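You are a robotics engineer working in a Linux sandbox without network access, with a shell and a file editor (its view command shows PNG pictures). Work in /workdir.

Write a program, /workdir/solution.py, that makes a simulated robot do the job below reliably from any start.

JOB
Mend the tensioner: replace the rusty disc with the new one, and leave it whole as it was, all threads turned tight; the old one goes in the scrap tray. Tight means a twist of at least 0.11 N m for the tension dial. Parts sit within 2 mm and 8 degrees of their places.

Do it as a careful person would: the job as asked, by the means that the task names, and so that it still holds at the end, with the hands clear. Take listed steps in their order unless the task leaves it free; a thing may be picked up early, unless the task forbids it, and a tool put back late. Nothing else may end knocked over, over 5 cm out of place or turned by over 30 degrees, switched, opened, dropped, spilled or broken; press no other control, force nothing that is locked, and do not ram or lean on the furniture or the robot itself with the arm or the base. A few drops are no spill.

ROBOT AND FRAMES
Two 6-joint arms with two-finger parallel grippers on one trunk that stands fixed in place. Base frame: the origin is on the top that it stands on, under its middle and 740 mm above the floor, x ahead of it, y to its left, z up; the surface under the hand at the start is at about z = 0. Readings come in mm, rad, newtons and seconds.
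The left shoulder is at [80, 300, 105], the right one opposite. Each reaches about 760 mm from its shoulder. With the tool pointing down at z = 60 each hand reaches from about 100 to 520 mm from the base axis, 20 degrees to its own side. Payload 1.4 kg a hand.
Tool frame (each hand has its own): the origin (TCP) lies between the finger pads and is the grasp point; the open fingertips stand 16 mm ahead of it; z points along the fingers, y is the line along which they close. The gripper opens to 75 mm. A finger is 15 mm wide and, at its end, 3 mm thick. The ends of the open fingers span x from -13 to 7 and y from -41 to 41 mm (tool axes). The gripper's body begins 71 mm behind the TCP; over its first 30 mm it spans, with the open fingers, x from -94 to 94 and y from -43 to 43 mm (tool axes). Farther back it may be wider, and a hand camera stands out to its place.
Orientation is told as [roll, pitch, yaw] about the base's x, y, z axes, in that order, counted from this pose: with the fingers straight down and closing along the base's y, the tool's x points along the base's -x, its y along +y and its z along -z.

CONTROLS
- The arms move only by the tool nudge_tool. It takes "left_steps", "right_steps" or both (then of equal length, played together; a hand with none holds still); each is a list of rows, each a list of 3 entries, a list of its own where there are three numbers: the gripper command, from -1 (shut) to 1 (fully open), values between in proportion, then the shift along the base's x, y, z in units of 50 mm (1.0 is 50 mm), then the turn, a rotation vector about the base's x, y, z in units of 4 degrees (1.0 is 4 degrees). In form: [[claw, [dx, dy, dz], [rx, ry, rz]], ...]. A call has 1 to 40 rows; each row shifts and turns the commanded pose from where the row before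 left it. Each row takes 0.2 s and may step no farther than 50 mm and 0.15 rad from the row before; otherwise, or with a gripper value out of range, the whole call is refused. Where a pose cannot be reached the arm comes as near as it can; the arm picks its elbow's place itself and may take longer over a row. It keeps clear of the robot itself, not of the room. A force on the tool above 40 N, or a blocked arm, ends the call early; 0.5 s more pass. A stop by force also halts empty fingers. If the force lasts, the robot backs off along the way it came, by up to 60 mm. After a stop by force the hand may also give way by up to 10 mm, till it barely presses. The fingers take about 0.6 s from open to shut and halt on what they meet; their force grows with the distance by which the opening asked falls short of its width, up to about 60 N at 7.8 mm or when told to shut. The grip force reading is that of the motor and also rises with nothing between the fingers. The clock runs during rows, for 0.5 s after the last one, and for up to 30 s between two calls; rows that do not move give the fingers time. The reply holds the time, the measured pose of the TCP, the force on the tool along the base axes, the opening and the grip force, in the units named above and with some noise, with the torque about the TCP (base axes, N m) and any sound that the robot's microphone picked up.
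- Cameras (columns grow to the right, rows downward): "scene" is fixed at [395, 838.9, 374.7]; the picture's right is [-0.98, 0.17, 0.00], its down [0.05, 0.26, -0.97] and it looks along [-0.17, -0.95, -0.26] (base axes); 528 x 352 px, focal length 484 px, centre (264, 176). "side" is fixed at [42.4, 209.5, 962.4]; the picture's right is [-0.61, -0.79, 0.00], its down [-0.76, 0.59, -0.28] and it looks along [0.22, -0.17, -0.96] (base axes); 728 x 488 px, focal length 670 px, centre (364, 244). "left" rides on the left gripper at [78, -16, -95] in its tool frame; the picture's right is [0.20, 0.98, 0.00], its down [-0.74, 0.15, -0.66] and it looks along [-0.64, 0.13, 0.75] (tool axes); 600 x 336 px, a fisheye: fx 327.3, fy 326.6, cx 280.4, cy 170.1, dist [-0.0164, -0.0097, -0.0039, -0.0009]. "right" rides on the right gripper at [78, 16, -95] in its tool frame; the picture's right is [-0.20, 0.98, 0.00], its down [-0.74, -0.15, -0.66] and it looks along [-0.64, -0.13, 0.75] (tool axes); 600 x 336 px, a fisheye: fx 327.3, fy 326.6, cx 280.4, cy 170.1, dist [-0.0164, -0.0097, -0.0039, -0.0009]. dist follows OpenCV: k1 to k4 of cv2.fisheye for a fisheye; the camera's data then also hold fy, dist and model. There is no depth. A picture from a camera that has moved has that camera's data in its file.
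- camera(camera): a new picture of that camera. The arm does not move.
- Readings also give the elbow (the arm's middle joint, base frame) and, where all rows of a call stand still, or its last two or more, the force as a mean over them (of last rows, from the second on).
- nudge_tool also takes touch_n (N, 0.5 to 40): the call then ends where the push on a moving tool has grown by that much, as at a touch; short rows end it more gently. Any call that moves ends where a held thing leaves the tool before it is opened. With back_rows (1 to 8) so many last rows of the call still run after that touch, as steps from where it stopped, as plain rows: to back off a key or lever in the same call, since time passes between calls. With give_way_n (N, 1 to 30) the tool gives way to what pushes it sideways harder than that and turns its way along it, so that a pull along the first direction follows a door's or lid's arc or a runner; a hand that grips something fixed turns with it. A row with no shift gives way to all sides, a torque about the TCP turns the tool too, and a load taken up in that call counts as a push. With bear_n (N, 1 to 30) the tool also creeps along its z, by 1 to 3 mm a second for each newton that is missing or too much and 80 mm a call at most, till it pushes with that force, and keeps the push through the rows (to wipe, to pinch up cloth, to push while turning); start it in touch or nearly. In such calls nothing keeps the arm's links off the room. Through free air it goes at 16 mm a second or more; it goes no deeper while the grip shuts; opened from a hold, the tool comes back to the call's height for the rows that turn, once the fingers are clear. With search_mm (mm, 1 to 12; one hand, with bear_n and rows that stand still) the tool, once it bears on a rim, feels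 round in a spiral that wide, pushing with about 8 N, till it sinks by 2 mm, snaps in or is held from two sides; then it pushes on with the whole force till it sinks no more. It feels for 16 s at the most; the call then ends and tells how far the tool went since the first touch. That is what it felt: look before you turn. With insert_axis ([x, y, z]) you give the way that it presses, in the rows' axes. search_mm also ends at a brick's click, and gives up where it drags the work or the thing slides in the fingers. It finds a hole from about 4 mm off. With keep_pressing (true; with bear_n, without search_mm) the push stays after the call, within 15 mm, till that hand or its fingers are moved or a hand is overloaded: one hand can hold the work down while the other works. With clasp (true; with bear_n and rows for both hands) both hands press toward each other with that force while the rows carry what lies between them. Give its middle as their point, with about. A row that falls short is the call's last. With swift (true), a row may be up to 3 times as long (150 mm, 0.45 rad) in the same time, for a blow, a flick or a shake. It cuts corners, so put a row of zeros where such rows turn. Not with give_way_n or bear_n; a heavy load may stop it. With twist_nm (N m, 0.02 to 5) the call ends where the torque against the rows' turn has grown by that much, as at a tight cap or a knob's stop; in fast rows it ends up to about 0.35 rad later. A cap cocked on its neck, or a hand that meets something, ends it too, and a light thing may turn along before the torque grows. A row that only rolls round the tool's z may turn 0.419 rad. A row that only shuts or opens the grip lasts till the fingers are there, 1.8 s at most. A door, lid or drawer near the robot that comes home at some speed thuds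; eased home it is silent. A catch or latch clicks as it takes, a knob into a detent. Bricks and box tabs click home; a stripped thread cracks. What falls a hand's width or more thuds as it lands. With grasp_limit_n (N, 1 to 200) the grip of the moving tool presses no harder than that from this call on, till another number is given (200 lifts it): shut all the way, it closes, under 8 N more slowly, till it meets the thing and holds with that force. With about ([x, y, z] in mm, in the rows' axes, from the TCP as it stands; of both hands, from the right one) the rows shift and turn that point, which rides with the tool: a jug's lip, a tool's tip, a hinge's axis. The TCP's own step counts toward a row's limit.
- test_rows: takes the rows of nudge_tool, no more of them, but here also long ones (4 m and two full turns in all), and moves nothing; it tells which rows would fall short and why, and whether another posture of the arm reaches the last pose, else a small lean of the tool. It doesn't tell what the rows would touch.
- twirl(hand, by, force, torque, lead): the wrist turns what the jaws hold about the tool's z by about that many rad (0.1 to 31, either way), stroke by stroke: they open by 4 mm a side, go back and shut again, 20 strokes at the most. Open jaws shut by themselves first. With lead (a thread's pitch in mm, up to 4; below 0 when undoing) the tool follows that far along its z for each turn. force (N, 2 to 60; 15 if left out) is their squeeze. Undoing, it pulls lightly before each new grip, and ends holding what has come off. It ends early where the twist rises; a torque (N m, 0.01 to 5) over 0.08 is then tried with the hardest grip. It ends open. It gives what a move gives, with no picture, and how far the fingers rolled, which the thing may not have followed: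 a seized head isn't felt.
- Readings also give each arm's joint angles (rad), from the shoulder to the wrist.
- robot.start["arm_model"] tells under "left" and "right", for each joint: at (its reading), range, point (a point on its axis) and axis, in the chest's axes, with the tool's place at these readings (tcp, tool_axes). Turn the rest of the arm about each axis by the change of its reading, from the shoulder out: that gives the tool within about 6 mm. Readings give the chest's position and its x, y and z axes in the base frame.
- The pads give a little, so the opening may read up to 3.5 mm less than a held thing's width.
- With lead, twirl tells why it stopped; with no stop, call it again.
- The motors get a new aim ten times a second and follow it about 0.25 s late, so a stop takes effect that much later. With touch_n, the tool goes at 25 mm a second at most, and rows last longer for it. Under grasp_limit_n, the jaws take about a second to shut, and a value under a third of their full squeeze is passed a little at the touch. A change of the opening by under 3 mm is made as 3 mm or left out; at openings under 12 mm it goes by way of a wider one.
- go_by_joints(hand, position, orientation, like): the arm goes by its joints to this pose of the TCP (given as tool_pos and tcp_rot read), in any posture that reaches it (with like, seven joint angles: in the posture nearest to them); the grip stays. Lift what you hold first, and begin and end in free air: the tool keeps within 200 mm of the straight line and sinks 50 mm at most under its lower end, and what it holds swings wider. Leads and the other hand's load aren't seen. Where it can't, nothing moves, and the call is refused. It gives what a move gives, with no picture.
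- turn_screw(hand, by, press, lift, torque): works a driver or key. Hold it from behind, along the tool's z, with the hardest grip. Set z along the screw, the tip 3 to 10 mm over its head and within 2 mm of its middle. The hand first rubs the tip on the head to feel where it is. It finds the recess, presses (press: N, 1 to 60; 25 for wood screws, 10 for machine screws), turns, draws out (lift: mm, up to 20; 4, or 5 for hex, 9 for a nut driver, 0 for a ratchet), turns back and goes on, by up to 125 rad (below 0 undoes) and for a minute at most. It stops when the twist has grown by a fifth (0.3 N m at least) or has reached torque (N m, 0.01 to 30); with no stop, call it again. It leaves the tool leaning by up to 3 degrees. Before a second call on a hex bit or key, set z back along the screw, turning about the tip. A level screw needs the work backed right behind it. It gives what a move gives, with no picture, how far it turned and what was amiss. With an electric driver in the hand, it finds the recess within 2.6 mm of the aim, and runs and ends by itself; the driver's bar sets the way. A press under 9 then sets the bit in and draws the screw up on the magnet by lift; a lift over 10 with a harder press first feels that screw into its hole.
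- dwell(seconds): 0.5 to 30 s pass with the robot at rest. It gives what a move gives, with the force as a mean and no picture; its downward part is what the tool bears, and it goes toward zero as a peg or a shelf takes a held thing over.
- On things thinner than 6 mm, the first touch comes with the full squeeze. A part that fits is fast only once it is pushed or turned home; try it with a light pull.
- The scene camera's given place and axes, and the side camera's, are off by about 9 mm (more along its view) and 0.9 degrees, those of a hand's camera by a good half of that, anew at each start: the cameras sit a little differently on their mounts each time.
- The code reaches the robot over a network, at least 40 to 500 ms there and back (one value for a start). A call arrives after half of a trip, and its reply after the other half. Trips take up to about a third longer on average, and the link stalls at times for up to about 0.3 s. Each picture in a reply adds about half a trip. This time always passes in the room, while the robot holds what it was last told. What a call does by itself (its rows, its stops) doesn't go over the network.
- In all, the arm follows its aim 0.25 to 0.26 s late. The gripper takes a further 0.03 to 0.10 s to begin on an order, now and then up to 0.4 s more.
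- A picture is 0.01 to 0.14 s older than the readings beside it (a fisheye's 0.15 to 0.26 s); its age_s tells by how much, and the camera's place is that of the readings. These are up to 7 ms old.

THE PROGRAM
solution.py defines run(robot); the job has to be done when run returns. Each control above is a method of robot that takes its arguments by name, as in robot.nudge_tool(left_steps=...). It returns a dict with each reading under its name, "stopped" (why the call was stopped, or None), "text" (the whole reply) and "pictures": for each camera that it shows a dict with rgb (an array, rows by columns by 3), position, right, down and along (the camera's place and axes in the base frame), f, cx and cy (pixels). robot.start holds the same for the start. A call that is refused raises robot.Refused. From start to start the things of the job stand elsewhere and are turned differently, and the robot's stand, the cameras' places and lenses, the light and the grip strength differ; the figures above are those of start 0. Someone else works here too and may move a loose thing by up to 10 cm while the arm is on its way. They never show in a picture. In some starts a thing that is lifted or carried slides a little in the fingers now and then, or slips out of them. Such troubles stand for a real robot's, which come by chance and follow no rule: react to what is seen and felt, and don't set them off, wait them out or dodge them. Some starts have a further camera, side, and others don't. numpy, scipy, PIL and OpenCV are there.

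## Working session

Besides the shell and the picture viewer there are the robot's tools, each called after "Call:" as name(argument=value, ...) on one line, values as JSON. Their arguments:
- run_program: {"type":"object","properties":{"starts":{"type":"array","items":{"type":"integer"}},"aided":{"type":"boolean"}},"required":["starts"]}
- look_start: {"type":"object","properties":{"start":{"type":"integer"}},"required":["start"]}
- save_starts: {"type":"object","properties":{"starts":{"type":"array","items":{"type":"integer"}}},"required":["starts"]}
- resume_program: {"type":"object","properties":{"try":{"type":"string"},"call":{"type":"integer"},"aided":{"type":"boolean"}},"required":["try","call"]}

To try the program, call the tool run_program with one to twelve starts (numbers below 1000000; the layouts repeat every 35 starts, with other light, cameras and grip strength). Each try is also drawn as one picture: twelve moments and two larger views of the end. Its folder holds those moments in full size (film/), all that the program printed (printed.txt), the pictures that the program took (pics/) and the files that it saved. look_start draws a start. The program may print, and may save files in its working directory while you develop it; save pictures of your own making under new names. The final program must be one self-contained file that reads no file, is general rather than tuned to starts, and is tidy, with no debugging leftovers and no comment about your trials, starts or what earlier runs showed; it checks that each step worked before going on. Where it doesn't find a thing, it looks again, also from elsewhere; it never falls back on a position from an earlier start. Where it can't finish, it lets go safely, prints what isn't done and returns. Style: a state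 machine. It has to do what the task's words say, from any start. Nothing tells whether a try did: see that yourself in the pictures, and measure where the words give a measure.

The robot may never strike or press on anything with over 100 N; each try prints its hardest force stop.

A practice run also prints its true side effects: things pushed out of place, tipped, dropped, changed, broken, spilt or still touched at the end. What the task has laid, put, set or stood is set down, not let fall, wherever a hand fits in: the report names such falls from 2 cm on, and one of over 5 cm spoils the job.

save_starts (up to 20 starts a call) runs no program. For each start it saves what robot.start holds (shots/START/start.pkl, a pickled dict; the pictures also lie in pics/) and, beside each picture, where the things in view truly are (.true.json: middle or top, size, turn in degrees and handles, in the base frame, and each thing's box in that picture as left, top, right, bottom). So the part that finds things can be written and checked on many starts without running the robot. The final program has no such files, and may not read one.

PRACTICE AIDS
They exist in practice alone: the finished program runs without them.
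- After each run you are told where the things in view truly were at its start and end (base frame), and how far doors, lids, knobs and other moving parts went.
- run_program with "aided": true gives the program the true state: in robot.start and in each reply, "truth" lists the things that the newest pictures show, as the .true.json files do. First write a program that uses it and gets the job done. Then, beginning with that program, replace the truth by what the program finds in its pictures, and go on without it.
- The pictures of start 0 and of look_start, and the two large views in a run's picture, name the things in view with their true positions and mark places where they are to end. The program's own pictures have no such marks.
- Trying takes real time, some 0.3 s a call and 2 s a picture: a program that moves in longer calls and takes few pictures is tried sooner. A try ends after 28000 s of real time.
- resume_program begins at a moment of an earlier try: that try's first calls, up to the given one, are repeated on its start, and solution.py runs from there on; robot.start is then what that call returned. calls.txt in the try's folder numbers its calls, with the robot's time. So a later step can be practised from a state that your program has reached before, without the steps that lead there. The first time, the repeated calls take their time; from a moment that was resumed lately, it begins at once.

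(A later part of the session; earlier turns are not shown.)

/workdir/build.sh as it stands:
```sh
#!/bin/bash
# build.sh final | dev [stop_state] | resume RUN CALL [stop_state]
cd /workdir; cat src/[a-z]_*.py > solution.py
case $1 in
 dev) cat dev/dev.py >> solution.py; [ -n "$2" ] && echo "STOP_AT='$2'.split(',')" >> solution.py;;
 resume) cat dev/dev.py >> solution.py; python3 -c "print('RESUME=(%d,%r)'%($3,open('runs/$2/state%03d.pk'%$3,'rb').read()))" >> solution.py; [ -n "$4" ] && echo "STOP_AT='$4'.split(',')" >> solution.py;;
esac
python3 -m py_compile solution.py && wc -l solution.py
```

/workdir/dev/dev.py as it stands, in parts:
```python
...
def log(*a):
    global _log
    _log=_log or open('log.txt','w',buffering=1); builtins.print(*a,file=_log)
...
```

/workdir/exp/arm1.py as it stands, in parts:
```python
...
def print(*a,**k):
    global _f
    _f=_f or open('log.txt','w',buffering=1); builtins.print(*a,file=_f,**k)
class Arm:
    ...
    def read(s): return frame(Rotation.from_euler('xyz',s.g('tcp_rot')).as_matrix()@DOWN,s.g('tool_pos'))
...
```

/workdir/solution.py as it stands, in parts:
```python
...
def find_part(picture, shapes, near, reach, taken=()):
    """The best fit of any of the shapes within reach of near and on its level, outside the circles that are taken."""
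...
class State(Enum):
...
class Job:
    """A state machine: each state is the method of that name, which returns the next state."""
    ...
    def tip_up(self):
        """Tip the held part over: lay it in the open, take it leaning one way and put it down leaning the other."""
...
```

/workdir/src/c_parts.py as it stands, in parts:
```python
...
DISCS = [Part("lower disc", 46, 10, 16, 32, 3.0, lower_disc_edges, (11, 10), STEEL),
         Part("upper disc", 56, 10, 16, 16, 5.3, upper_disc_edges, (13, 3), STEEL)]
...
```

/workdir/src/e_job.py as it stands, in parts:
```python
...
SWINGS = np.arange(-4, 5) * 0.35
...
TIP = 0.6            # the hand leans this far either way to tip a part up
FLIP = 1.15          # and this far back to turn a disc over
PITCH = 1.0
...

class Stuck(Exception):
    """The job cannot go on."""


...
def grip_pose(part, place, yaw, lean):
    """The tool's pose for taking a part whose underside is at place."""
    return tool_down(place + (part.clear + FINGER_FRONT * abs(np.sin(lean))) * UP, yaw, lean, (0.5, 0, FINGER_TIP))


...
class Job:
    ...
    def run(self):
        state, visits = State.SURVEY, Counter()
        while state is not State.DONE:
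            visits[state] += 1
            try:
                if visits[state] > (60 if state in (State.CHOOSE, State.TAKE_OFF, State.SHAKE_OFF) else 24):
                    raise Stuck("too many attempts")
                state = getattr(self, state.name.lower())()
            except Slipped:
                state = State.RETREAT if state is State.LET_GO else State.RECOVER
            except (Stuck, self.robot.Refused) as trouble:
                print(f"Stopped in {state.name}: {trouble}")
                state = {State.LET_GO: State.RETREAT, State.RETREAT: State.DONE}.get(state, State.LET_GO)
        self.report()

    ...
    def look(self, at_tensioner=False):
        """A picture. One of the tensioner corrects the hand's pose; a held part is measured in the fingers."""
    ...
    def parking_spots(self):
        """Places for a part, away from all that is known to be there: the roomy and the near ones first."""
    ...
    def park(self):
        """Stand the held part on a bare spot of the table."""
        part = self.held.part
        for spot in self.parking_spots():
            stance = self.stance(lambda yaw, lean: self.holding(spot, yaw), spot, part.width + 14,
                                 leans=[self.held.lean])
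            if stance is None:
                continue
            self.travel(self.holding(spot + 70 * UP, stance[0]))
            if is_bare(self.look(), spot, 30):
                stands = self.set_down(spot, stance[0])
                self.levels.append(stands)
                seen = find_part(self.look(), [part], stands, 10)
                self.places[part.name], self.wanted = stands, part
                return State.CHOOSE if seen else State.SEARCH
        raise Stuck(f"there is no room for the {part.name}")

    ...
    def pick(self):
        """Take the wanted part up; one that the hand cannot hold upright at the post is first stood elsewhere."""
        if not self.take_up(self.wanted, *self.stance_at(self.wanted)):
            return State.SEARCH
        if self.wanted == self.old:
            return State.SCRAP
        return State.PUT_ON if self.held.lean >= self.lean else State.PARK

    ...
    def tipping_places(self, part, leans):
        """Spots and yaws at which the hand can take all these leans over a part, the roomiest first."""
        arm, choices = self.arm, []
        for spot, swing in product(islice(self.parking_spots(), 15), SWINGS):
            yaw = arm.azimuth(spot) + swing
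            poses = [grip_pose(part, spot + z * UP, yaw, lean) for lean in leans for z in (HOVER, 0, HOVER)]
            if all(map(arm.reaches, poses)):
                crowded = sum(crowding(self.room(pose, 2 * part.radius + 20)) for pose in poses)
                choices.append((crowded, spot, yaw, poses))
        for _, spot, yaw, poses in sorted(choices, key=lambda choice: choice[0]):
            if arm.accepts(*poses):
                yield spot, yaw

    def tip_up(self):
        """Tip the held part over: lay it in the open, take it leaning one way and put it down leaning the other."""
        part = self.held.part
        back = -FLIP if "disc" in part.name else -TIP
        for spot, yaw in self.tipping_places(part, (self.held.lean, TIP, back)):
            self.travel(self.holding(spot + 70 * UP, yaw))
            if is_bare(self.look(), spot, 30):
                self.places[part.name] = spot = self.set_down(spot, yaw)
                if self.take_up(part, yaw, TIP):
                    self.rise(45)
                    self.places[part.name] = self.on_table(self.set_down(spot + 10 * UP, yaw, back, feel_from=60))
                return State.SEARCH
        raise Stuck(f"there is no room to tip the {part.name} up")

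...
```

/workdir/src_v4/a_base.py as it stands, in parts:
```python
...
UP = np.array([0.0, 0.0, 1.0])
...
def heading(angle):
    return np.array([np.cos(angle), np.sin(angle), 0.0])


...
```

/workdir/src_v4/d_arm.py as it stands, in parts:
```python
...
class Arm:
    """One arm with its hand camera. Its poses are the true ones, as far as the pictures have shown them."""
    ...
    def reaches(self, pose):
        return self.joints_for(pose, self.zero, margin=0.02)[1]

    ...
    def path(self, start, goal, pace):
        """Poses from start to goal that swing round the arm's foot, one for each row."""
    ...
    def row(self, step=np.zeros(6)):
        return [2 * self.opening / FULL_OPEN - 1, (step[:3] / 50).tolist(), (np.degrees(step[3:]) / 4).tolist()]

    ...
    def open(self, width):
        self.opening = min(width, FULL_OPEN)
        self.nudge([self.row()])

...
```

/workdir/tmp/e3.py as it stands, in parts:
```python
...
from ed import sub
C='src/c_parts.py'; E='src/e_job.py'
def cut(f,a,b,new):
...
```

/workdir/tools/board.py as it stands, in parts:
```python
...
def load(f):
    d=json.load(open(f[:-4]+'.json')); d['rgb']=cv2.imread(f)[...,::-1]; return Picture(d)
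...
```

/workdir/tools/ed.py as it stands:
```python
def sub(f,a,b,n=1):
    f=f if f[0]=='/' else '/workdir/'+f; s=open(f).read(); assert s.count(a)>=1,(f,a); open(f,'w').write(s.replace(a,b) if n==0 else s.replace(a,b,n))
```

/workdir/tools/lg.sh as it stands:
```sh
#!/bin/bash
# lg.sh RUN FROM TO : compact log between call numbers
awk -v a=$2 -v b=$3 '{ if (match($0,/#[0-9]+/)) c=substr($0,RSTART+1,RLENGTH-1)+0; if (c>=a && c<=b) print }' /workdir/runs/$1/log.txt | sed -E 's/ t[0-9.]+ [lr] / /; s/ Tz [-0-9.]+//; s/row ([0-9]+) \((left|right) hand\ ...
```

```bash
cd /workdir && cat > tmp/t3.py <<'EOF'
import sys,pickle; sys.path.insert(0,'/workdir')
import numpy as np
src=''.join(open(f'/workdir/src/{n}').read() for n in ('a_base.py','b_models.py','c_parts.py','d_arm.py','e_job.py')); exec(src)
d=pickle.load(open('runs/042_start14/state253.pk','rb'))
a=Arm.__new__(Arm); vars(a).update(d['arms'][d['arm']]); print(a.limits.round(2))
for r in (180,240,300,360):
    spot=a.foot+r*heading(0.2); row=[]
    for sw in np.arange(-5,6)*0.35:
        ok=[l for l in np.arange(-1.5,1.51,0.05) if all(a.reaches(grip_pose(DISCS[1],spot+z*UP,0.2+sw,l)) for z in (10,70))]
        row.append(f'{sw:.1f}:[{min(ok):.2f},{max(ok):.2f}]' if ok else f'{sw:.1f}:-')
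    print(r,*row)
EOF
python3 tmp/t3.py
```

```text
[[-2.58 -1.54  0.03 -1.54  0.03 -2.06]
 [ 3.02  2.06  3.05  1.54  3.11  2.06]]
180 -1.8:[-1.25,0.45] -1.4:[-0.90,0.75] -1.0:[-0.65,1.00] -0.7:[-0.50,1.25] -0.3:[-0.45,1.10] 0.0:[-0.40,1.00] 0.3:[-0.40,1.05] 0.7:[-0.50,1.30] 1.0:[-0.60,1.05] 1.4:[-0.85,0.80] 1.8:[-1.20,0.55]
240 -1.8:[-1.25,0.50] -1.4:[-0.85,0.85] -1.0:[-0.55,1.20] -0.7:[-0.40,1.50] -0.3:[-0.35,1.10] 0.0:[-0.30,1.00] 0.3:[-0.30,1.05] 0.7:[-0.40,1.40] 1.0:[-0.50,1.25] 1.4:[-0.80,0.95] 1.8:[-1.20,0.60]
300 -1.8:[-1.25,0.55] -1.4:[-0.75,0.95] -1.0:[-0.40,1.35] -0.7:[-0.25,1.50] -0.3:[-0.20,1.25] 0.0:[-0.20,1.15] 0.3:[-0.20,1.20] 0.7:[-0.25,1.50] 1.0:[-0.40,1.45] 1.4:[-0.70,1.05] 1.8:[-1.20,0.65]
360 -1.8:[-1.20,0.50] -1.4:[-0.55,1.05] -1.0:[-0.25,1.45] -0.7:[-0.10,1.50] -0.3:[-0.10,1.40] 0.0:[-0.05,1.40] 0.3:[-0.10,1.40] 0.7:[-0.10,1.50] 1.0:[-0.20,1.50] 1.4:[-0.50,1.10] 1.8:[-1.15,0.55]
```

```bash
cd /workdir && python3 - <<'EOF'
import sys; sys.path.insert(0,'tools')
from ed import sub
sub('src/e_job.py','product(islice(self.parking_spots(), 15), SWINGS)','product(islice(self.parking_spots(), 15), (-1.75, -1.4, 1.4, 1.75))')
EOF
./build.sh resume 040_start14 234 put_on
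```

```text
1725 solution.py
```

Call:
resume_program(try="040_start14", call=234, aided=true)

```text
start 14: the program ran to its end; ended at 502 s after 71 calls; force stops 0; side effects: tension lower0 is still touched; picture: runs/043_start14/film.png
truly, at the start (base frame, mm): 
truly, at the end (base frame, mm): 
Not done: the stack is not built up with the new disc; the dial has not been turned tight.
```

```bash
cd /workdir && r=$(ls -t runs | head -1); echo $r; sh tools/lg.sh $r 253 470 | grep -E "^==|find.*array|stance|level|stands|gl=|bare|Error|test_rows|cpu|tn=" | cut -c1-150 | head -50
```

```text
043_start14
== TIP_UP at call 253 new disc
 bare [236.31 501.22 0.26] True
 #258 n15 [233.6 502.7 23. ] tilt [0.1 -0.2] F [0.0, 0.2, -0.4] w 14.9 tn=3.0 STOP10 
 stands [234.97 501.62 1.06]
 find new disc 1 [234.97 501.62 1.06] 25 -> (array([231.51, 500.19, 1.17]), 0, 0.95, (13, 3))
 #264 n12 [238.8 495.9 19.2] tilt [-27.9 16.7] F [0.9, -0.5, -0.2] w 52.1 tn=3.0 STOP8 
 level 1.61 expected 1.06
 #272 n1 [239. 497.6 24.7] tilt [-27.6 16.7] F [-0.4, -0.8, -0.3] w 14.9 gl=28.0 
 #277 n38 [214.7 514.2 65.1] tilt [44.8 -26.7] F [0.6, 1.0, -0.2] w 14.9 tn=3.0 STOP10 
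 #278 n33 [214.4 514.2 65.3] tilt [44.9 -26.7] F [0.1, -1.0, 0.2] w 14.9 tn=3.0 STOP3 
 #279 n33 [214.7 514.2 65.2] tilt [44.9 -26.7] F [0.6, -0.4, -0.2] w 14.9 tn=3.0 STOP3 
 stands [235.43 501.28 61.21]
== SEARCH at call 281 new disc
 find new disc 2 [235.43 501.28 0.26] 150 -> (array([216.56, 508.88, 0.26]), 0, 0.8, (11, 10))
 find new disc 2 [216.56 508.88 0.26] 12 -> (array([216.46, 511.54, 0.23]), 0, 0.95, (11, 10))
== PICK at call 287 new disc
 stance [216.46 511.54 0.23] [0. 0.] ('postgap', np.float64(253.0))
 find new disc 1 [216.46 511.54 0.23] 25 -> (array([218.18, 510.97, 0.26]), 0, 0.86, (11, 10))
 #292 n11 [217. 509.3 18.3] tilt [-0.1 -0.3] F [0.0, 0.1, -0.1] w 52.1 tn=3.0 STOP6 
 level 1.57 expected 0.23
 #302 n1 [220.2 513.4 21.1] tilt [0.5 0.2] F [-0.2, -0.9, -0.5] w 30.7 gl=28.0 
== PUT_ON at call 304 new disc
cpu 3.634489715
```

```bash
cd /workdir && ./build.sh resume 043_start14 304 && cat >> solution.py <<'EOF'
_plan=[(1.15,0.95),(1.15,0.9),(1.15,0.95)]
def _put(s):
    global FLIP
    if not _plan: return State.LET_GO
    FLIP,nxt=_plan.pop(0); s.fallen.add('new disc'); log('    FLIPTEST down->up',FLIP); st=s.tip_up(); FLIP=nxt; log('    FLIPTEST next',FLIP); return st
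Job.put_on=_put
EOF
```

```text
1724 solution.py
```

Call:
resume_program(try="043_start14", call=304, aided=true)

```text
start 14: the program ran to its end; ended at 824 s after 207 calls; force stops 0; side effects: none; picture: runs/044_start14/film.png
truly, at the start (base frame, mm): 
truly, at the end (base frame, mm): 
Not done: the stack is not built up with the new disc; the dial has not been turned tight.
```

```bash
cd /workdir && r=$(ls -t runs | head -1); echo $r; sh tools/lg.sh $r 0 900 | grep -E "^==|find new disc 2.*12 ->|stands.* [1-9][0-9]\.|FLIPTEST|Error|cpu" | cut -c1-120 | head -60
```

```text
044_start14
 FLIPTEST down->up 1.15
== TIP_UP at call 304 new disc
 stands [235.63 502.09 56.84]
 FLIPTEST next 0.95
== SEARCH at call 334 new disc
 find new disc 2 [257.06 483.29 0.21] 12 -> (array([259.09, 485. , 0.2 ]), 0, 0.86, (11, 10))
== PICK at call 340 new disc
 FLIPTEST down->up 1.15
== TIP_UP at call 355 new disc
 stands [235.75 502.32 60.87]
 FLIPTEST next 0.9
== SEARCH at call 381 new disc
 find new disc 2 [265.23 482.69 0.31] 12 -> (array([264.43, 482.61, 0.26]), 0, 0.82, (11, 10))
== PICK at call 387 new disc
 FLIPTEST down->up 1.15
== TIP_UP at call 402 new disc
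 stands [235.19 500.79 57.25]
 FLIPTEST next 0.95
== SEARCH at call 430 new disc
 find new disc 2 [289.65 462.38 0.34] 12 -> (array([293. , 462.8 , 0.36]), 0, 1.0, (13, 3))
== GATHER at call 436 
== TIP_UP at call 451 new disc
 stands [199.66 501.74 37.69]
== SEARCH at call 477 new disc
 find new disc 2 [173.07 525.94 0.28] 12 -> (array([173.09, 528.14, 0.33]), 0, 0.91, (11, 10))
== PICK at call 483 new disc
== LET_GO at call 500 new disc
== PARK at call 500 new disc
== RETREAT at call 508 
cpu 9.411774623
```

```bash
cd /workdir && python3 - <<'EOF'
import sys; sys.path.insert(0,'tools')
from ed import sub
E='src/e_job.py'
sub(E,'FLIP = 1.15 ','FLIP = 0.95 ')
sub(E,'''class Stuck(Exception):''','''ATTEMPTS = {State.CHOOSE: 60, State.TAKE_OFF: 60, State.SHAKE_OFF: 60, State.TIP_UP: 6}   # else 24 for a state


class Stuck(Exception):''')
sub(E,'visits[state] > (60 if state in (State.CHOOSE, State.TAKE_OFF, State.SHAKE_OFF) else 24)','visits[state] > ATTEMPTS.get(state, 24)')
sub(E,'feel_from=60','feel_from=45')
EOF
./build.sh final; awk 'length>120{print FILENAME": "FNR": "length}' solution.py; python3 -m pyflakes solution.py 2>&1 | head; for n in $(grep -oE "^[A-Z_]+ =" solution.py | cut -d' ' -f1) $(grep -oE "def [a-z_]+" solution.py | cut -d' ' -f2 | sort -u); do c=$(grep -cw $n solution.py); [ $c -lt 2 ] && echo -n "$n "; done; echo; ./build.sh dev; rm -rf src_v4; cp -r src src_v4
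```

```text
1606 solution.py
python3.13: No module named pyflakes
choose gather let_go put_on recover retreat screw_on shake_off survey take_off tighten tip_up unscrew 
1726 solution.py
```

Call:
run_program(starts=[102,103,70,71,72,73,74,75,76,77,78,79], aided=false)

```text
start 102: the program ran to its end; ended at 673 s after 422 calls; force stops 0; side effects: none; picture: runs/045_start102/film.png
truly, at the start (base frame, mm): felt washer middle [309.0, 132.0, 44.0], turned -135.0 degrees; new disc middle [401.0, 237.0, 13.0], turned -140.0 degrees; disc middle [309.0, 132.0, 61.0], turned -135.0 degrees; release collar middle [309.0, 132.0, 70.0], turned -135.0 degrees; tension spring middle [309.0, 132.0, 82.0], turned -135.0 degrees; disc middle [250.0, 73.0, 51.0], turned -135.0 degrees; disc middle [250.0, 73.0, 61.0], turned -135.0 degrees; release collar middle [250.0, 73.0, 70.0], turned -135.0 degrees; tension spring middle [250.0, 73.0, 82.0], turned -135.0 degrees; tension dial middle [309.0, 132.0, 106.0], turned -135.0 degrees; tension dial middle [250.0, 73.0, 106.0], turned -135.0 degrees; rusty disc middle [309.0, 132.0, 51.0], turned -135.0 degrees; scrap tray top [138.0, -81.0, 4.0], turned -135.0 degrees; spares rest middle [401.0, 237.0, 8.0], turned -140.0 degrees; leaflet middle [457.0, -17.0, 133.0], turned -136.0 degrees; thread cone middle [265.0, -477.0, 57.0], turned -135.0 degrees
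truly, at the end (base frame, mm): felt washer middle [309.0, 132.0, 44.0], turned -146.0 degrees; new disc middle [309.0, 133.0, 51.0], turned 157.0 degrees; disc middle [309.0, 133.0, 61.0], turned 174.0 degrees; release collar middle [309.0, 132.0, 70.0], turned -134.0 degrees; tension spring middle [309.0, 132.0, 82.0], turned -137.0 degrees; spring collar middle [309.0, 132.0, 94.0], turned -135.0 degrees; felt washer middle [250.0, 73.0, 44.0], turned -135.0 degrees; disc middle [250.0, 73.0, 51.0], turned -135.0 degrees; disc middle [250.0, 73.0, 61.0], turned -135.0 degrees; release collar middle [250.0, 73.0, 70.0], turned -135.0 degrees; tension spring middle [250.0, 73.0, 82.0], turned -135.0 degrees; spring collar middle [250.0, 73.0, 94.0], turned -135.0 degrees; tension dial middle [309.0, 132.0, 106.0], turned -71.0 degrees; tension dial middle [250.0, 73.0, 106.0], turned -135.0 degrees; rusty disc middle [137.0, -82.0, 9.0], turned 149.0 degrees; scrap tray top [138.0, -81.0, 4.0], turned -135.0 degrees
The tensioner is mended.

start 103: the program ran to its end; ended at 645 s after 446 calls; force stops 0; side effects: none; picture: runs/045_start103/film.png
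truly, at the start (base frame, mm): 
truly, at the end (base frame, mm): felt washer middle [309.0, 132.0, 44.0], turned -138.0 degrees; new disc middle [309.0, 132.0, 51.0], turned 168.0 degrees; disc middle [309.0, 132.0, 61.0], turned -137.0 degrees; release collar middle [309.0, 133.0, 70.0], turned -137.0 degrees; tension spring middle [309.0, 132.0, 82.0], turned -137.0 degrees; spring collar middle [309.0, 132.0, 94.0], turned -139.0 degrees; felt washer middle [250.0, 73.0, 44.0], turned -135.0 degrees; disc middle [250.0, 73.0, 51.0], turned -135.0 degrees; disc middle [250.0, 73.0, 61.0], turned -135.0 degrees; release collar middle [250.0, 73.0, 70.0], turned -135.0 degrees; tension spring middle [250.0, 73.0, 82.0], turned -135.0 degrees; spring collar middle [250.0, 73.0, 94.0], turned -135.0 degrees; tension dial middle [309.0, 132.0, 106.0], turned -65.0 degrees; tension dial middle [250.0, 73.0, 106.0], turned -135.0 degrees; rusty disc middle [139.0, -85.0, 9.0], turned 137.0 degrees; scrap tray top [138.0, -81.0, 4.0], turned -135.0 degrees
The tensioner is mended.

start 70: the program ran to its end; ended at 634 s after 428 calls; force stops 0; side effects: none; picture: runs/045_start70/film.png
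truly, at the start (base frame, mm): 
truly, at the end (base frame, mm): felt washer middle [309.0, 132.0, 44.0], turned -137.0 degrees; new disc middle [309.0, 132.0, 51.0], turned 95.0 degrees; disc middle [309.0, 132.0, 61.0], turned -137.0 degrees; release collar middle [309.0, 133.0, 70.0], turned -137.0 degrees; tension spring middle [309.0, 133.0, 82.0], turned -137.0 degrees; spring collar middle [309.0, 133.0, 94.0], turned -139.0 degrees; felt washer middle [250.0, 73.0, 44.0], turned -135.0 degrees; disc middle [250.0, 73.0, 51.0], turned -135.0 degrees; disc middle [250.0, 73.0, 61.0], turned -135.0 degrees; release collar middle [250.0, 73.0, 70.0], turned -135.0 degrees; tension spring middle [250.0, 73.0, 82.0], turned -135.0 degrees; spring collar middle [250.0, 73.0, 94.0], turned -135.0 degrees; tension dial middle [309.0, 132.0, 106.0], turned -74.0 degrees; tension dial middle [250.0, 73.0, 106.0], turned -135.0 degrees; rusty disc middle [139.0, -83.0, 9.0], turned 136.0 degrees; scrap tray top [138.0, -81.0, 4.0], turned -135.0 degrees
The tensioner is mended.

start 71: the program ran to its end; ended at 642 s after 423 calls; force stops 0; side effects: none; picture: runs/045_start71/film.png
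truly, at the start (base frame, mm): 
truly, at the end (base frame, mm): felt washer middle [275.0, 162.0, 44.0], turned -90.0 degrees; new disc middle [275.0, 162.0, 51.0], turned -20.0 degrees; disc middle [275.0, 162.0, 61.0], turned -109.0 degrees; release collar middle [275.0, 162.0, 70.0], turned -87.0 degrees; tension spring middle [275.0, 162.0, 82.0], turned -90.0 degrees; spring collar middle [275.0, 162.0, 94.0], turned -90.0 degrees; felt washer middle [275.0, 78.0, 44.0], turned -90.0 degrees; disc middle [275.0, 78.0, 51.0], turned -90.0 degrees; disc middle [275.0, 78.0, 61.0], turned -90.0 degrees; release collar middle [275.0, 78.0, 70.0], turned -90.0 degrees; tension spring middle [275.0, 78.0, 82.0], turned -90.0 degrees; spring collar middle [275.0, 78.0, 94.0], turned -90.0 degrees; tension dial middle [275.0, 162.0, 106.0], turned -22.0 degrees; tension dial middle [275.0, 78.0, 106.0], turned -90.0 degrees; rusty disc middle [303.0, -110.0, 9.0], turned -115.0 degrees; scrap tray top [305.0, -110.0, 4.0], turned -90.0 degrees
The tensioner is mended.

start 72: the program ran to its end; ended at 792 s after 428 calls; force stops 0; side effects: none; picture: runs/045_start72/film.png
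truly, at the start (base frame, mm): 
truly, at the end (base frame, mm): felt washer middle [309.0, 133.0, 44.0], turned -137.0 degrees; new disc middle [309.0, 133.0, 51.0], turned 139.0 degrees; disc middle [309.0, 132.0, 61.0], turned -157.0 degrees; release collar middle [309.0, 133.0, 70.0], turned -138.0 degrees; tension spring middle [309.0, 132.0, 82.0], turned -136.0 degrees; spring collar middle [309.0, 133.0, 94.0], turned -136.0 degrees; felt washer middle [250.0, 73.0, 44.0], turned -135.0 degrees; disc middle [250.0, 73.0, 51.0], turned -135.0 degrees; disc middle [250.0, 73.0, 61.0], turned -135.0 degrees; release collar middle [250.0, 73.0, 70.0], turned -135.0 degrees; tension spring middle [250.0, 73.0, 82.0], turned -135.0 degrees; spring collar middle [250.0, 73.0, 94.0], turned -135.0 degrees; tension dial middle [309.0, 132.0, 106.0], turned -68.0 degrees; tension dial middle [250.0, 73.0, 106.0], turned -135.0 degrees; rusty disc middle [138.0, -83.0, 9.0], turned 138.0 degrees; scrap tray top [138.0, -81.0, 4.0], turned -135.0 degrees
The tensioner is mended.

start 73: the program ran to its end; ended at 832 s after 446 calls; force stops 0; side effects: none; picture: runs/045_start73/film.png
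truly, at the start (base frame, mm): 
truly, at the end (base frame, mm): felt washer middle [309.0, 133.0, 44.0], turned -136.0 degrees; new disc middle [309.0, 132.0, 51.0], turned -72.0 degrees; disc middle [309.0, 133.0, 61.0], turned -156.0 degrees; release collar middle [309.0, 133.0, 70.0], turned -136.0 degrees; tension spring middle [309.0, 132.0, 82.0], turned -136.0 degrees; spring collar middle [309.0, 133.0, 94.0], turned -136.0 degrees; felt washer middle [250.0, 73.0, 44.0], turned -135.0 degrees; disc middle [250.0, 73.0, 51.0], turned -135.0 degrees; disc middle [250.0, 73.0, 61.0], turned -135.0 degrees; release collar middle [250.0, 73.0, 70.0], turned -135.0 degrees; tension spring middle [250.0, 73.0, 82.0], turned -135.0 degrees; spring collar middle [250.0, 73.0, 94.0], turned -135.0 degrees; tension dial middle [309.0, 132.0, 106.0], turned -72.0 degrees; tension dial middle [250.0, 73.0, 106.0], turned -135.0 degrees; rusty disc middle [138.0, -82.0, 9.0], turned 139.0 degrees; scrap tray top [138.0, -81.0, 4.0], turned -135.0 degrees
The tensioner is mended.

start 74: the program ran to its end; ended at 756 s after 416 calls; force stops 0; side effects: none; picture: runs/045_start74/film.png
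truly, at the start (base frame, mm): 
truly, at the end (base frame, mm): 
The tensioner is mended.

start 75: the program ran to its end; ended at 686 s after 397 calls; force stops 0; side effects: none; picture: runs/045_start75/film.png
truly, at the start (base frame, mm): 
truly, at the end (base frame, mm): felt washer middle [309.0, 132.0, 44.0], turned -135.0 degrees; new disc middle [309.0, 132.0, 51.0], turned -127.0 degrees; disc middle [309.0, 132.0, 61.0], turned -136.0 degrees; release collar middle [309.0, 132.0, 70.0], turned -136.0 degrees; tension spring middle [309.0, 132.0, 82.0], turned -136.0 degrees; spring collar middle [309.0, 133.0, 94.0], turned -135.0 degrees; felt washer middle [250.0, 73.0, 44.0], turned -135.0 degrees; disc middle [250.0, 73.0, 51.0], turned -135.0 degrees; disc middle [250.0, 73.0, 61.0], turned -135.0 degrees; release collar middle [250.0, 73.0, 70.0], turned -135.0 degrees; tension spring middle [250.0, 73.0, 82.0], turned -135.0 degrees; spring collar middle [250.0, 73.0, 94.0], turned -135.0 degrees; tension dial middle [309.0, 132.0, 106.0], turned -74.0 degrees; tension dial middle [250.0, 73.0, 106.0], turned -135.0 degrees; rusty disc middle [139.0, -85.0, 9.0], turned 141.0 degrees; scrap tray top [138.0, -81.0, 4.0], turned -135.0 degrees
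The tensioner is mended.

start 76: the program ran to its end; ended at 675 s after 422 calls; force stops 0; side effects: none; picture: runs/045_start76/film.png
truly, at the start (base frame, mm): 
truly, at the end (base frame, mm): felt washer middle [292.0, -116.0, 44.0], turned -44.0 degrees; new disc middle [292.0, -116.0, 51.0], turned -69.0 degrees; disc middle [292.0, -116.0, 61.0], turned -42.0 degrees; release collar middle [292.0, -116.0, 70.0], turned -49.0 degrees; tension spring middle [292.0, -116.0, 82.0], turned -43.0 degrees; spring collar middle [292.0, -116.0, 94.0], turned -64.0 degrees; felt washer middle [351.0, -175.0, 44.0], turned -45.0 degrees; disc middle [351.0, -175.0, 51.0], turned -45.0 degrees; disc middle [351.0, -175.0, 61.0], turned -45.0 degrees; release collar middle [351.0, -175.0, 70.0], turned -45.0 degrees; tension spring middle [351.0, -175.0, 82.0], turned -45.0 degrees; spring collar middle [351.0, -175.0, 94.0], turned -45.0 degrees; tension dial middle [292.0, -115.0, 106.0], turned 20.0 degrees; tension dial middle [351.0, -175.0, 106.0], turned -45.0 degrees; rusty disc middle [493.0, -286.0, 9.0], turned -99.0 degrees; scrap tray top [506.0, -286.0, 4.0], turned -45.0 degrees
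The tensioner is mended.

start 77: the program ran to its end; ended at 638 s after 426 calls; force stops 0; side effects: none; picture: runs/045_start77/film.png
truly, at the start (base frame, mm): felt washer middle [309.0, 132.0, 44.0], turned -135.0 degrees; new disc middle [427.0, 123.0, 13.0], turned -170.0 degrees; disc middle [309.0, 132.0, 61.0], turned -135.0 degrees; release collar middle [309.0, 132.0, 70.0], turned -135.0 degrees; tension spring middle [309.0, 132.0, 82.0], turned -135.0 degrees; spring collar middle [309.0, 132.0, 94.0], turned -135.0 degrees; disc middle [250.0, 73.0, 51.0], turned -135.0 degrees; disc middle [250.0, 73.0, 61.0], turned -135.0 degrees; release collar middle [250.0, 73.0, 70.0], turned -135.0 degrees; tension spring middle [250.0, 73.0, 82.0], turned -135.0 degrees; spring collar middle [250.0, 73.0, 94.0], turned -135.0 degrees; tension dial middle [309.0, 132.0, 106.0], turned -135.0 degrees; tension dial middle [250.0, 73.0, 106.0], turned -135.0 degrees; rusty disc middle [309.0, 132.0, 51.0], turned -135.0 degrees; scrap tray top [138.0, -81.0, 4.0], turned -135.0 degrees; thread cone middle [265.0, -477.0, 57.0], turned -135.0 degrees
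truly, at the end (base frame, mm): 
The tensioner is mended.

start 78: the program ran to its end; ended at 688 s after 452 calls; force stops 0; side effects: none; picture: runs/045_start78/film.png
truly, at the start (base frame, mm): 
truly, at the end (base frame, mm): 
The tensioner is mended.

start 79: the program ran to its end; ended at 681 s after 441 calls; force stops 0; side effects: none; picture: runs/045_start79/film.png
truly, at the start (base frame, mm): felt washer middle [309.0, 132.0, 44.0], turned -135.0 degrees; new disc middle [269.0, 223.0, 13.0], turned -137.0 degrees; disc middle [309.0, 132.0, 61.0], turned -135.0 degrees; release collar middle [309.0, 132.0, 70.0], turned -135.0 degrees; tension spring middle [309.0, 132.0, 82.0], turned -135.0 degrees; spring collar middle [309.0, 132.0, 94.0], turned -135.0 degrees; disc middle [250.0, 73.0, 51.0], turned -135.0 degrees; disc middle [250.0, 73.0, 61.0], turned -135.0 degrees; release collar middle [250.0, 73.0, 70.0], turned -135.0 degrees; tension spring middle [250.0, 73.0, 82.0], turned -135.0 degrees; tension dial middle [309.0, 132.0, 106.0], turned -135.0 degrees; tension dial middle [250.0, 73.0, 106.0], turned -135.0 degrees; rusty disc middle [309.0, 132.0, 51.0], turned -135.0 degrees; scrap tray top [138.0, -81.0, 4.0], turned -135.0 degrees; spares rest middle [269.0, 223.0, 8.0], turned -137.0 degrees; thread cone middle [265.0, -477.0, 57.0], turned -135.0 degrees
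truly, at the end (base frame, mm): felt washer middle [309.0, 133.0, 44.0], turned -135.0 degrees; new disc middle [309.0, 133.0, 51.0], turned 129.0 degrees; disc middle [309.0, 133.0, 61.0], turned -138.0 degrees; release collar middle [309.0, 132.0, 70.0], turned -136.0 degrees; tension spring middle [309.0, 133.0, 82.0], turned -141.0 degrees; spring collar middle [309.0, 133.0, 94.0], turned -98.0 degrees; felt washer middle [250.0, 73.0, 44.0], turned -135.0 degrees; disc middle [250.0, 73.0, 51.0], turned -135.0 degrees; disc middle [250.0, 73.0, 61.0], turned -135.0 degrees; release collar middle [250.0, 73.0, 70.0], turned -135.0 degrees; tension spring middle [250.0, 73.0, 82.0], turned -135.0 degrees; spring collar middle [250.0, 73.0, 94.0], turned -135.0 degrees; tension dial middle [309.0, 132.0, 106.0], turned -73.0 degrees; tension dial middle [250.0, 73.0, 106.0], turned -135.0 degrees; rusty disc middle [139.0, -83.0, 9.0], turned 160.0 degrees; scrap tray top [138.0, -81.0, 4.0], turned -135.0 degrees
The tensioner is mended.
```

```bash
cd /workdir; for s in 102 103 70 71 72 73 74 75 76 77 78 79; do r=runs/045_start$s; echo "$s: states $(grep -E '^==' $r/log.txt | awk '{print $2}' | sort | uniq -c | awk '$2~/RECOVER|SHAKE|SEARCH|SCREW_ON|TIGHTEN|PARK|PICK/{printf "%s%s ",substr($2,1,5),$1}') tip $(grep -c 'ON TIP' $r/log.txt) postgap $(grep -oE "postgap', np.float64\([-0-9.]+" $r/log.txt | sed 's/.*(//' | sort -n | head -1) rise $(grep 'rise dial' $r/log.txt | awk '{printf "%s ",$3}') maxF $(grep -oE 'F \[[^]]*\]' $r/log.txt | tr -d 'F[],' | awk '{f=sqrt($1*$1+$2*$2+$3*$3); if(f>m)m=f}END{printf "%.0f",m}')"; done; OMP_NUM_THREADS=1 python3 tools/bm.py $(for s in 102 103 70 71 72 73 74 75 76 77 78 79; do echo 045_start$s; done) 2>&1 | cut -c1-170; ls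 runs/045_start74/film runs/045_start74/pics | tail -22 | tr '\n' ' '
```

```text
102: states PARK5 PICK6 SCREW1 SEARC1 SHAKE1 TIGHT1  tip 0 postgap 16.0 rise 3.64 -0.09 0.04  maxF 5
103: states PARK5 PICK6 SCREW1 SEARC1 TIGHT1  tip 0 postgap 16.0 rise 3.8 0.12 0.15  maxF 5
70: states PARK5 PICK6 SCREW1 SEARC1 TIGHT1  tip 0 postgap 29.0 rise 3.81 0.22 0.16  maxF 4
71: states PARK5 PICK6 SCREW1 SEARC1 TIGHT1  tip 0 postgap 20.0 rise 3.95 0.29 0.22  maxF 5
72: states PARK5 PICK6 SCREW1 SEARC1 TIGHT1  tip 0 postgap 19.0 rise 3.53 -0.1 -0.09  maxF 6
73: states PARK5 PICK6 SCREW1 SEARC1 TIGHT1  tip 1 postgap 17.0 rise 3.74 0.04 0.04  maxF 5
74: states PARK5 PICK6 RECOV1 SCREW1 SEARC2 SHAKE1 TIGHT1  tip 0 postgap 13.0 rise 3.87 0.19 0.18  maxF 5
75: states PARK5 PICK6 SCREW1 SEARC1 TIGHT1  tip 0 postgap 18.0 rise 3.79 0.04 0.1  maxF 5
76: states PARK5 PICK6 RECOV1 SCREW1 SEARC2 TIGHT1  tip 0 postgap 15.0 rise 3.8 0.17 0.15  maxF 5
77: states PARK5 PICK6 RECOV1 SCREW1 SEARC2 TIGHT1  tip 0 postgap 13.0 rise 3.85 -0.01 0.18  maxF 5
78: states PARK5 PICK6 SCREW1 SEARC1 SHAKE1 TIGHT1  tip 0 postgap 23.0 rise 3.71 -0.03 0.02  maxF 5
79: states PARK5 PICK7 SCREW1 SEARC2 TIGHT1  tip 0 postgap 14.0 rise 3.83 0.08 0.1  maxF 5
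045_start102 scene 5mm -1.7deg (0.41,0.81); side 0mm 0.0deg (0.80,0.81)
045_start103 scene 0mm -0.0deg (0.84,0.85); side 0mm -0.0deg (0.82,0.83)
045_start70 scene 8mm -0.1deg (0.43,0.66); side 0mm -0.0deg (0.86,0.87)
045_start71 scene 7mm 0.3deg (0.33,0.78); side 0mm -0.0deg (0.76,0.76)
045_start72 scene 3mm 0.1deg (0.54,0.82); side 0mm -0.0deg (0.79,0.79)
045_start73 scene 0mm -0.1deg (0.84,0.86); side 2mm -0.5deg (0.49,0.86)
045_start74 scene 0mm -0.1deg (0.75,0.59); side 1mm 0.0deg (0.53,0.55)
045_start75 scene 0mm 0.0deg (0.63,0.63); side 1mm 0.0deg (0.84,0.85)
045_start76 scene 1mm 0.1deg (0.68,0.68); side 1mm -0.3deg (0.51,0.51)
045_start77 scene 0mm -0.8deg (0.56,0.83); side 1mm 0.2deg (0.75,0.77)
045_start78 scene 2mm 0.1deg (0.51,0.57); side 55mm 21.0deg (0.58,0.17)
045_start79 scene 1mm 0.0deg (0.62,0.63); side 1mm -0.0deg (0.75,0.75)
397_left.json 397_left.png 400_left.json 400_left.png 405_left.json 405_left.png 407_left.json 407_left.png 409_left.json 409_left.png 410_left.json 410_left.png 452_left.json 452_left.png 459_left.json 459_left.png 463_scene.json 463_scene.png 464_left.json 464_left.png 465_side.json 465_side.png 
```

```bash
cd /workdir && cat > tools/ends.py <<'EOF'
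# ends.py out RUN... : first and last fixed-camera pictures and the last hand picture
import sys,glob,cv2,numpy as np
rows=[]
for r in sys.argv[2:]:
    P=sorted(glob.glob(f'/workdir/runs/{r}/pics/*.png')); pick=lambda k:[p for p in P if p.endswith(k+'.png')]
    hand=max((pick('left'),pick('right')),key=len)
    fs=pick('side')[:1]+pick('side')[-1:]+pick('scene')[-1:]+hand[-2:-1]
    ims=[cv2.imread(f) for f in fs]; ims=[cv2.resize((255*(i/255.)**0.8).astype(np.uint8),(int(i.shape[1]*290/i.shape[0]),290)) for i in ims]
    row=np.hstack(ims); cv2.putText(row,r,(5,15),0,0.5,(0,255,255),1); rows.append(row)
w=max(r.shape[1] for r in rows); cv2.imwrite(sys.argv[1],np.vstack([cv2.copyMakeBorder(r,0,0,0,w-r.shape[1],0) for r in rows]))
EOF
python3 tools/ends.py tmp/a.png 045_start74 045_start77 045_start78; for s in 74 76 77; do echo "## $s"; grep -B4 -A12 "== RECOVER" runs/045_start$s/log.txt | grep -E "==|heard|find.*array|#[0-9]+ t" | sed -E 's/ tilt.* w / w /; s/ +/ /g' | cut -c1-170 | head -11; done
```

```text
## 74
== PARK at call 164 upper disc
 #167 t315.9 l n12 [279.3 274.7 146.9] w 0.0 row 6 (left hand): the held thing left the tool; the commanded p heard:thud
== RECOVER at call 167 upper disc
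 #168 t317.2 l n1 [279.4 274.4 146.9] w 28.0 
 #169 t318.5 l n2 [279.4 274.4 146.9] w 28.0 
== SEARCH at call 169 upper disc
 #171 t321.1 l n5 [249.6 297.8 150.7] w 74.6 
 find upper disc 2 [279.33 274.74 0.14] 150 -> (array([300.3 , 275.3 , 0.06]), 0, 1.0, (13, 3))
 #174 t325.0 l n6 [302.4 293.2 80.5] w 74.6 
## 76
 #145 t252.8 r n5 [ 283.1 -113.5 135.5] w 22.8 
== PARK at call 145 release collar
 #147 t255.9 r n11 [ 318.8 -293.2 122.9] w 0.0 row 9 (right hand): the held thing left the tool; the commanded heard:thud
== RECOVER at call 147 release collar
 #148 t256.9 r n1 [ 318.9 -293.1 122.7] w 28.0 
 #149 t258.2 r n3 [ 318. -293.3 139.1] w 28.0 
== SEARCH at call 149 release collar
 #151 t260.5 r n5 [ 287.6 -309.2 150.4] w 74.3 
 find release collar 1 [ 348.16 -178.99 24. ] 26 -> (array([ 358.88, -158.48, 24. ]), 0, 0.65, (8, 8))
 #154 t263.8 r n10 [ 363.9 -173. 105. ] w 74.3 
## 77
 #128 t217.5 l n9 [250.1 234.6 90.7] w 12.2 
 #130 t219.7 l n6 [249.8 233.8 33.1] w 0.0 row 6 (left hand): the held thing left the tool; the commanded p
== RECOVER at call 130 tension spring
 #131 t220.7 l n1 [249.6 234. 33.1] w 28.1 
 #132 t223.7 l n12 [250.2 234.1 137.9] w 28.1 
== SEARCH at call 132 tension spring
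 #134 t225.6 l n5 [220.5 255.4 151. ] w 74.9 
 find tension spring 2 [249.83 233.8 0.61] 150 -> (array([249.64, 236.79, 0.62]), 0, 0.89, (4, 10))
 #137 t227.9 l n6 [246.4 249.3 82.3] w 74.9 
```

View /workdir/tmp/a.png

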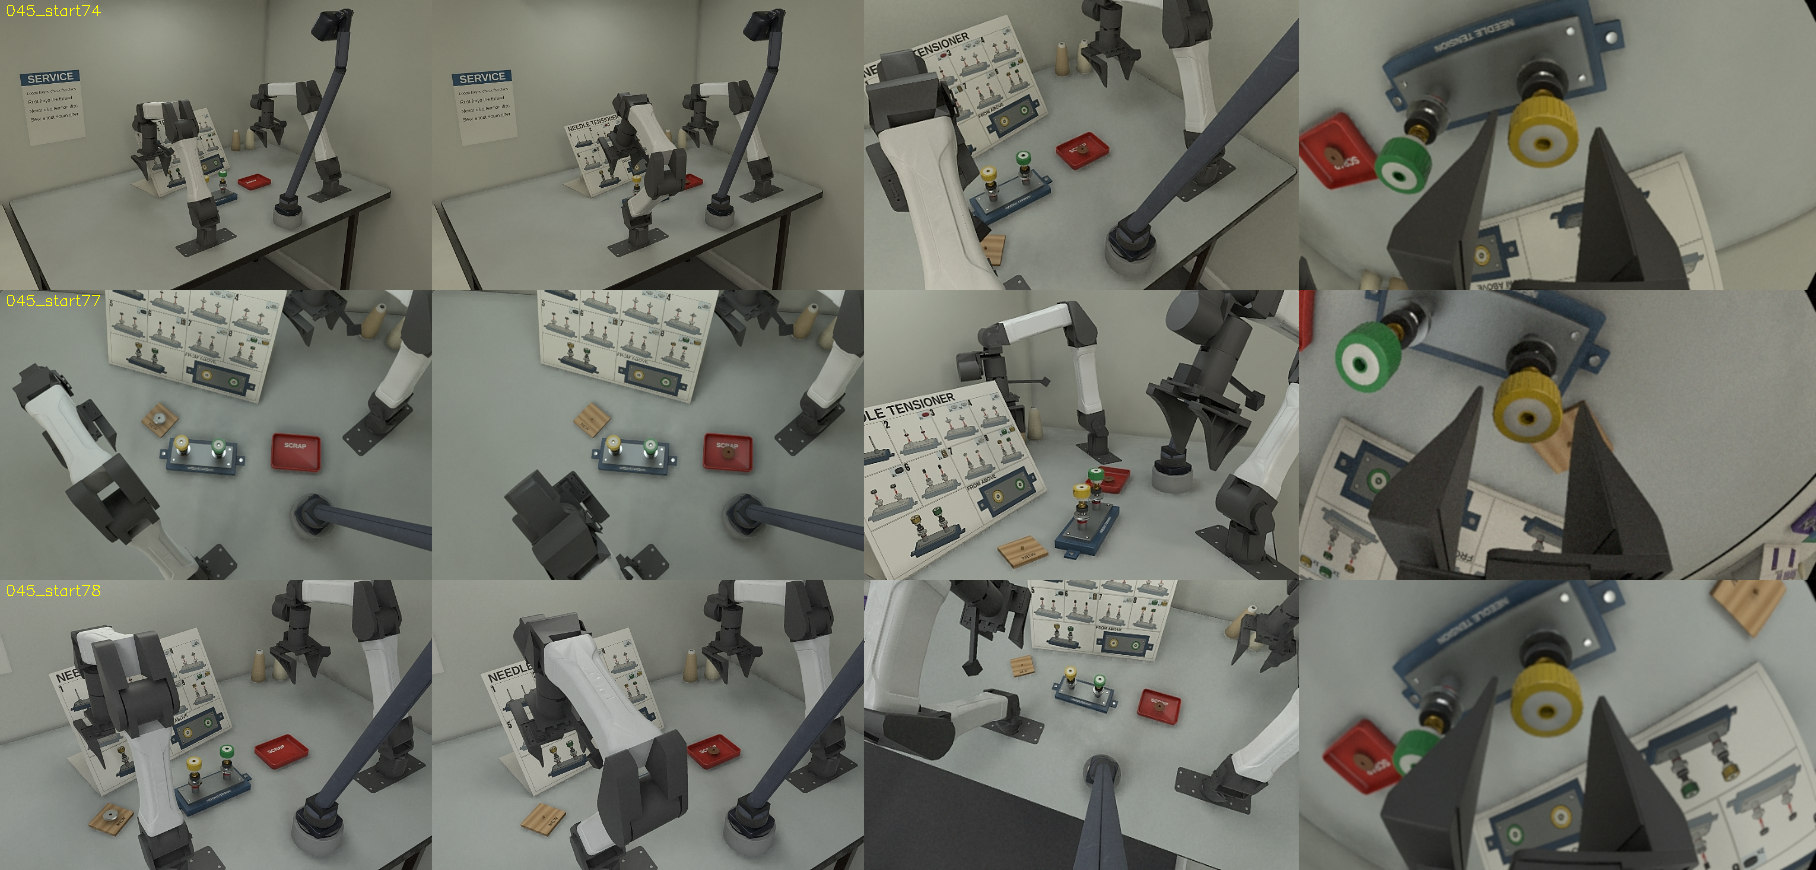

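```bash
cd /workdir && n=0; for d in runs/0[34]*; do ls $d/pics 2>/dev/null | grep -q side || { echo -n "$(basename $d) "; }; done; echo; echo "shots without side: $(for d in shots/*; do ls $d/pics | grep -q side || echo -n "$(basename $d) "; done)"; echo "survey lengths:"; for d in runs/03[0-4]* runs/045*; do grep -m1 "== CALIBRATE" $d/log.txt | awk -v d=$(basename $d) '$5>2{printf "%s:%s ",d,$5}'; done; echo; sed -n '/def surfaces/,/def feel_level/p' src/e_job.py
```

```text
036_start19 044_start14 
shots without side: 
survey lengths:
030_start10:5 030_start11:13 030_start2:5 030_start3:5 030_start5:5 030_start7:5 030_start8:5 030_start9:5 031_start11:32 031_start17:5 031_start21:5 031_start29:5 031_start6:5 034_start63:3 045_start74:3 045_start76:3 
    def surfaces(self, picture, point):
        """The middles and half widths of the level areas on which a part may be in a picture aimed at a point."""
        rest = find_rest(picture)
        if rest is not None:
            yield self.on_table(middle_of(rest, 0), REST_TOP), 22
        for x in (-50, 0, 50) if self.fallen else ():
            yield carry(self.tensioner, [x, 0, PLATE_TOP]), 26
        yield self.on_table(point), 150

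    def sightings(self, part):
        """All that looks like the part, view by view, beginning where it was last; a new part lies on the rest."""
        shapes, tried = postures(part) if part.name in self.fallen else [part], []
        first = self.places.get(part.name, self.post if self.rest is None else middle_of(self.rest, 0))
        for picture, point in self.views(first):
            self.note_furniture(picture)
            for middle, reach in self.surfaces(picture, point):
                while found := find_part(picture, shapes, middle, reach, self.taken(part, middle[2]) + tried):
                    yield found
                    tried.append((found.place, 10))
            if part.name not in self.places and self.rest is not None and apart(middle_of(self.rest, 0), first) > 15:
                yield from self.sightings(part)
                return

    def second_look(self, part, place):
        """What another point of view shows of a part that fell to this place, or None."""
        for z, swing in product((place[2] + 80, 150), (0, 0.7, -0.7)):
            pose = self.view_of(place, swing, z)
            if pose is not None and norm(gap(pose, self.arm.pose) * LEVER) > 50:
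                self.travel(pose)
                return find_part(self.look(), postures(part), place, 12, self.taken(part, place[2]))
        return None

    def search(self):
        """Look over the table for the wanted part."""
        part = self.wanted
        self.arm.opening = FULL_OPEN
        for found in self.sightings(part):
            self.found = self.second_look(part, found.place) if part.name in self.fallen else found
            if self.found:
                break
        else:
            raise Stuck(f"the {part.name} is not in sight")
        self.places[part.name] = self.found.place
        if part == self.old and self.tray is not None and depth_in(self.tray, self.found.place) > 15:
            self.scrapped = True
        elif self.found.part != part:
            return State.GATHER
        self.fallen.discard(part.name)
        return State.CHOOSE

    def feel_level(self, beyond):
```

```bash
cd /workdir && python3 - <<'EOF'
import sys; sys.path.insert(0,'tools')
from ed import sub
E='src/e_job.py'
sub(E,'''                seen = find_part(self.look(), [part], stands, 10)
                self.places[part.name], self.wanted = stands, part
                return State.CHOOSE if seen else State.SEARCH
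''','''                self.places[part.name], self.wanted = stands, part
                return State.CHOOSE if find_part(self.look(), [part], stands, 10) else State.SEARCH
''')
sub(E,'''        else:
            raise Stuck(f"the {part.name} is not in sight")
        self.places[part.name] = self.found.place
''','''        else:
            if part.name in self.fallen:
                raise Stuck(f"the {part.name} is not in sight")
            self.fallen.add(part.name)
            return State.SEARCH
        self.places[part.name] = self.found.place
''')
sub(E,'''        """Look over the table for the wanted part."""''','''        """Look over the table for the wanted part; where it is not seen standing, look again in case it fell."""''')
EOF
./build.sh final; awk 'length>120{print FNR": "length}' solution.py; grep -nE "open\(['\"]|print\(|import|truth|start [0-9]|trial|debug" solution.py; grep -nE "^\s*#|  # " solution.py | grep -v -- "----" | cut -c1-140; md5sum solution.py; rm -rf src_v5; cp -r src src_v5
```

```text
1608 solution.py
8:from collections import Counter, namedtuple
9:from enum import Enum, auto
10:from itertools import islice, product
12:import cv2
13:import numpy as np
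14:from numpy.linalg import inv, norm
15:from scipy import ndimage
16:from scipy.spatial.transform import Rotation
929:                print(f"Stopped in {state.name}: {trouble}")
938:        print("Not done: " + "; ".join(undone) + "." if undone else "The tensioner is mended.")
204:# Points on an edge, its direction there, the side on which the feature is high, and the layer:
205:# an edge is hidden where a mask is greater than its layer.
320:FINGER_TIP = 16.0    # ahead of the TCP
321:FINGER_FRONT = 6.0   # the fingers' flat side, towards the camera
357:# The tensioner's axes: origin on the table between the posts, x towards the green post, y away from the label.
364:FLANGES = {1: 54.5, 2: 57.5}   # heights of the two discs' rims, by their places in the stack
452:THREAD = 4.0         # how far the dial travels on its thread
456:# seat: height of the underside on the post; width: where the fingers take it; clear: how far above the
457:# underside the fingertips stay; face: radius and height of a ring on it that shows its colour; lying: on its side.
460:STANDING = [3, 3, 0.3, 0.01, 0.01, 0.3]   # how well the pose of a part on the table is known before its fit
637:LEVER = np.array([1, 1, 1, 200, 200, 200])   # weighs turns against shifts
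659:        self.mount = inv(self.read) @ picture.pose   # the camera's pose in the tool's axes
717:        self.errors = np.zeros(9)       # of the six joint readings and of the foot's place
718:        self.sightings = []             # joint readings, and where the camera truly was
719:        self.trim = np.zeros(6)         # what those errors left unexplained at the last sighting
819:HIGH = 146.0         # a TCP this high carries a part clear over the dials
823:BOARD = 90.0         # the instruction board stands at least so far behind the posts, and leans back
826:ROLL = 1.4           # the hand turns the dial from this far on one side to as far on the other
827:TIP = 0.6            # the hand leans this far either way to tip a part up
828:FLIP = 0.95          # and this far back to turn a disc over
835:# point: the middle of the part's underside in the tool's axes; lean: of the hand while the part is upright.
861:ATTEMPTS = {State.CHOOSE: 60, State.TAKE_OFF: 60, State.SHAKE_OFF: 60, State.TIP_UP: 6}   # else 24 for a state
901:        self.colour = None          # of the dial on the post that is mended
903:        self.lean = 0.0             # with which the hand works at the post
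904:        self.stack = []             # the parts on that post, from the bottom up
905:        self.mended = []            # and those that are to be there in the end
906:        self.old = None             # the rusty disc
907:        self.places = {}            # of the loose parts, by name
908:        self.fallen = set()         # names of those that may not stand upright
909:        self.levels = []            # points where the table was felt
910:        self.rest = None            # outlines, as last seen
913:        self.found = None           # how the wanted part was last seen
bd76bfbbd30c8842f69d0fb5c6c63311  solution.py
```

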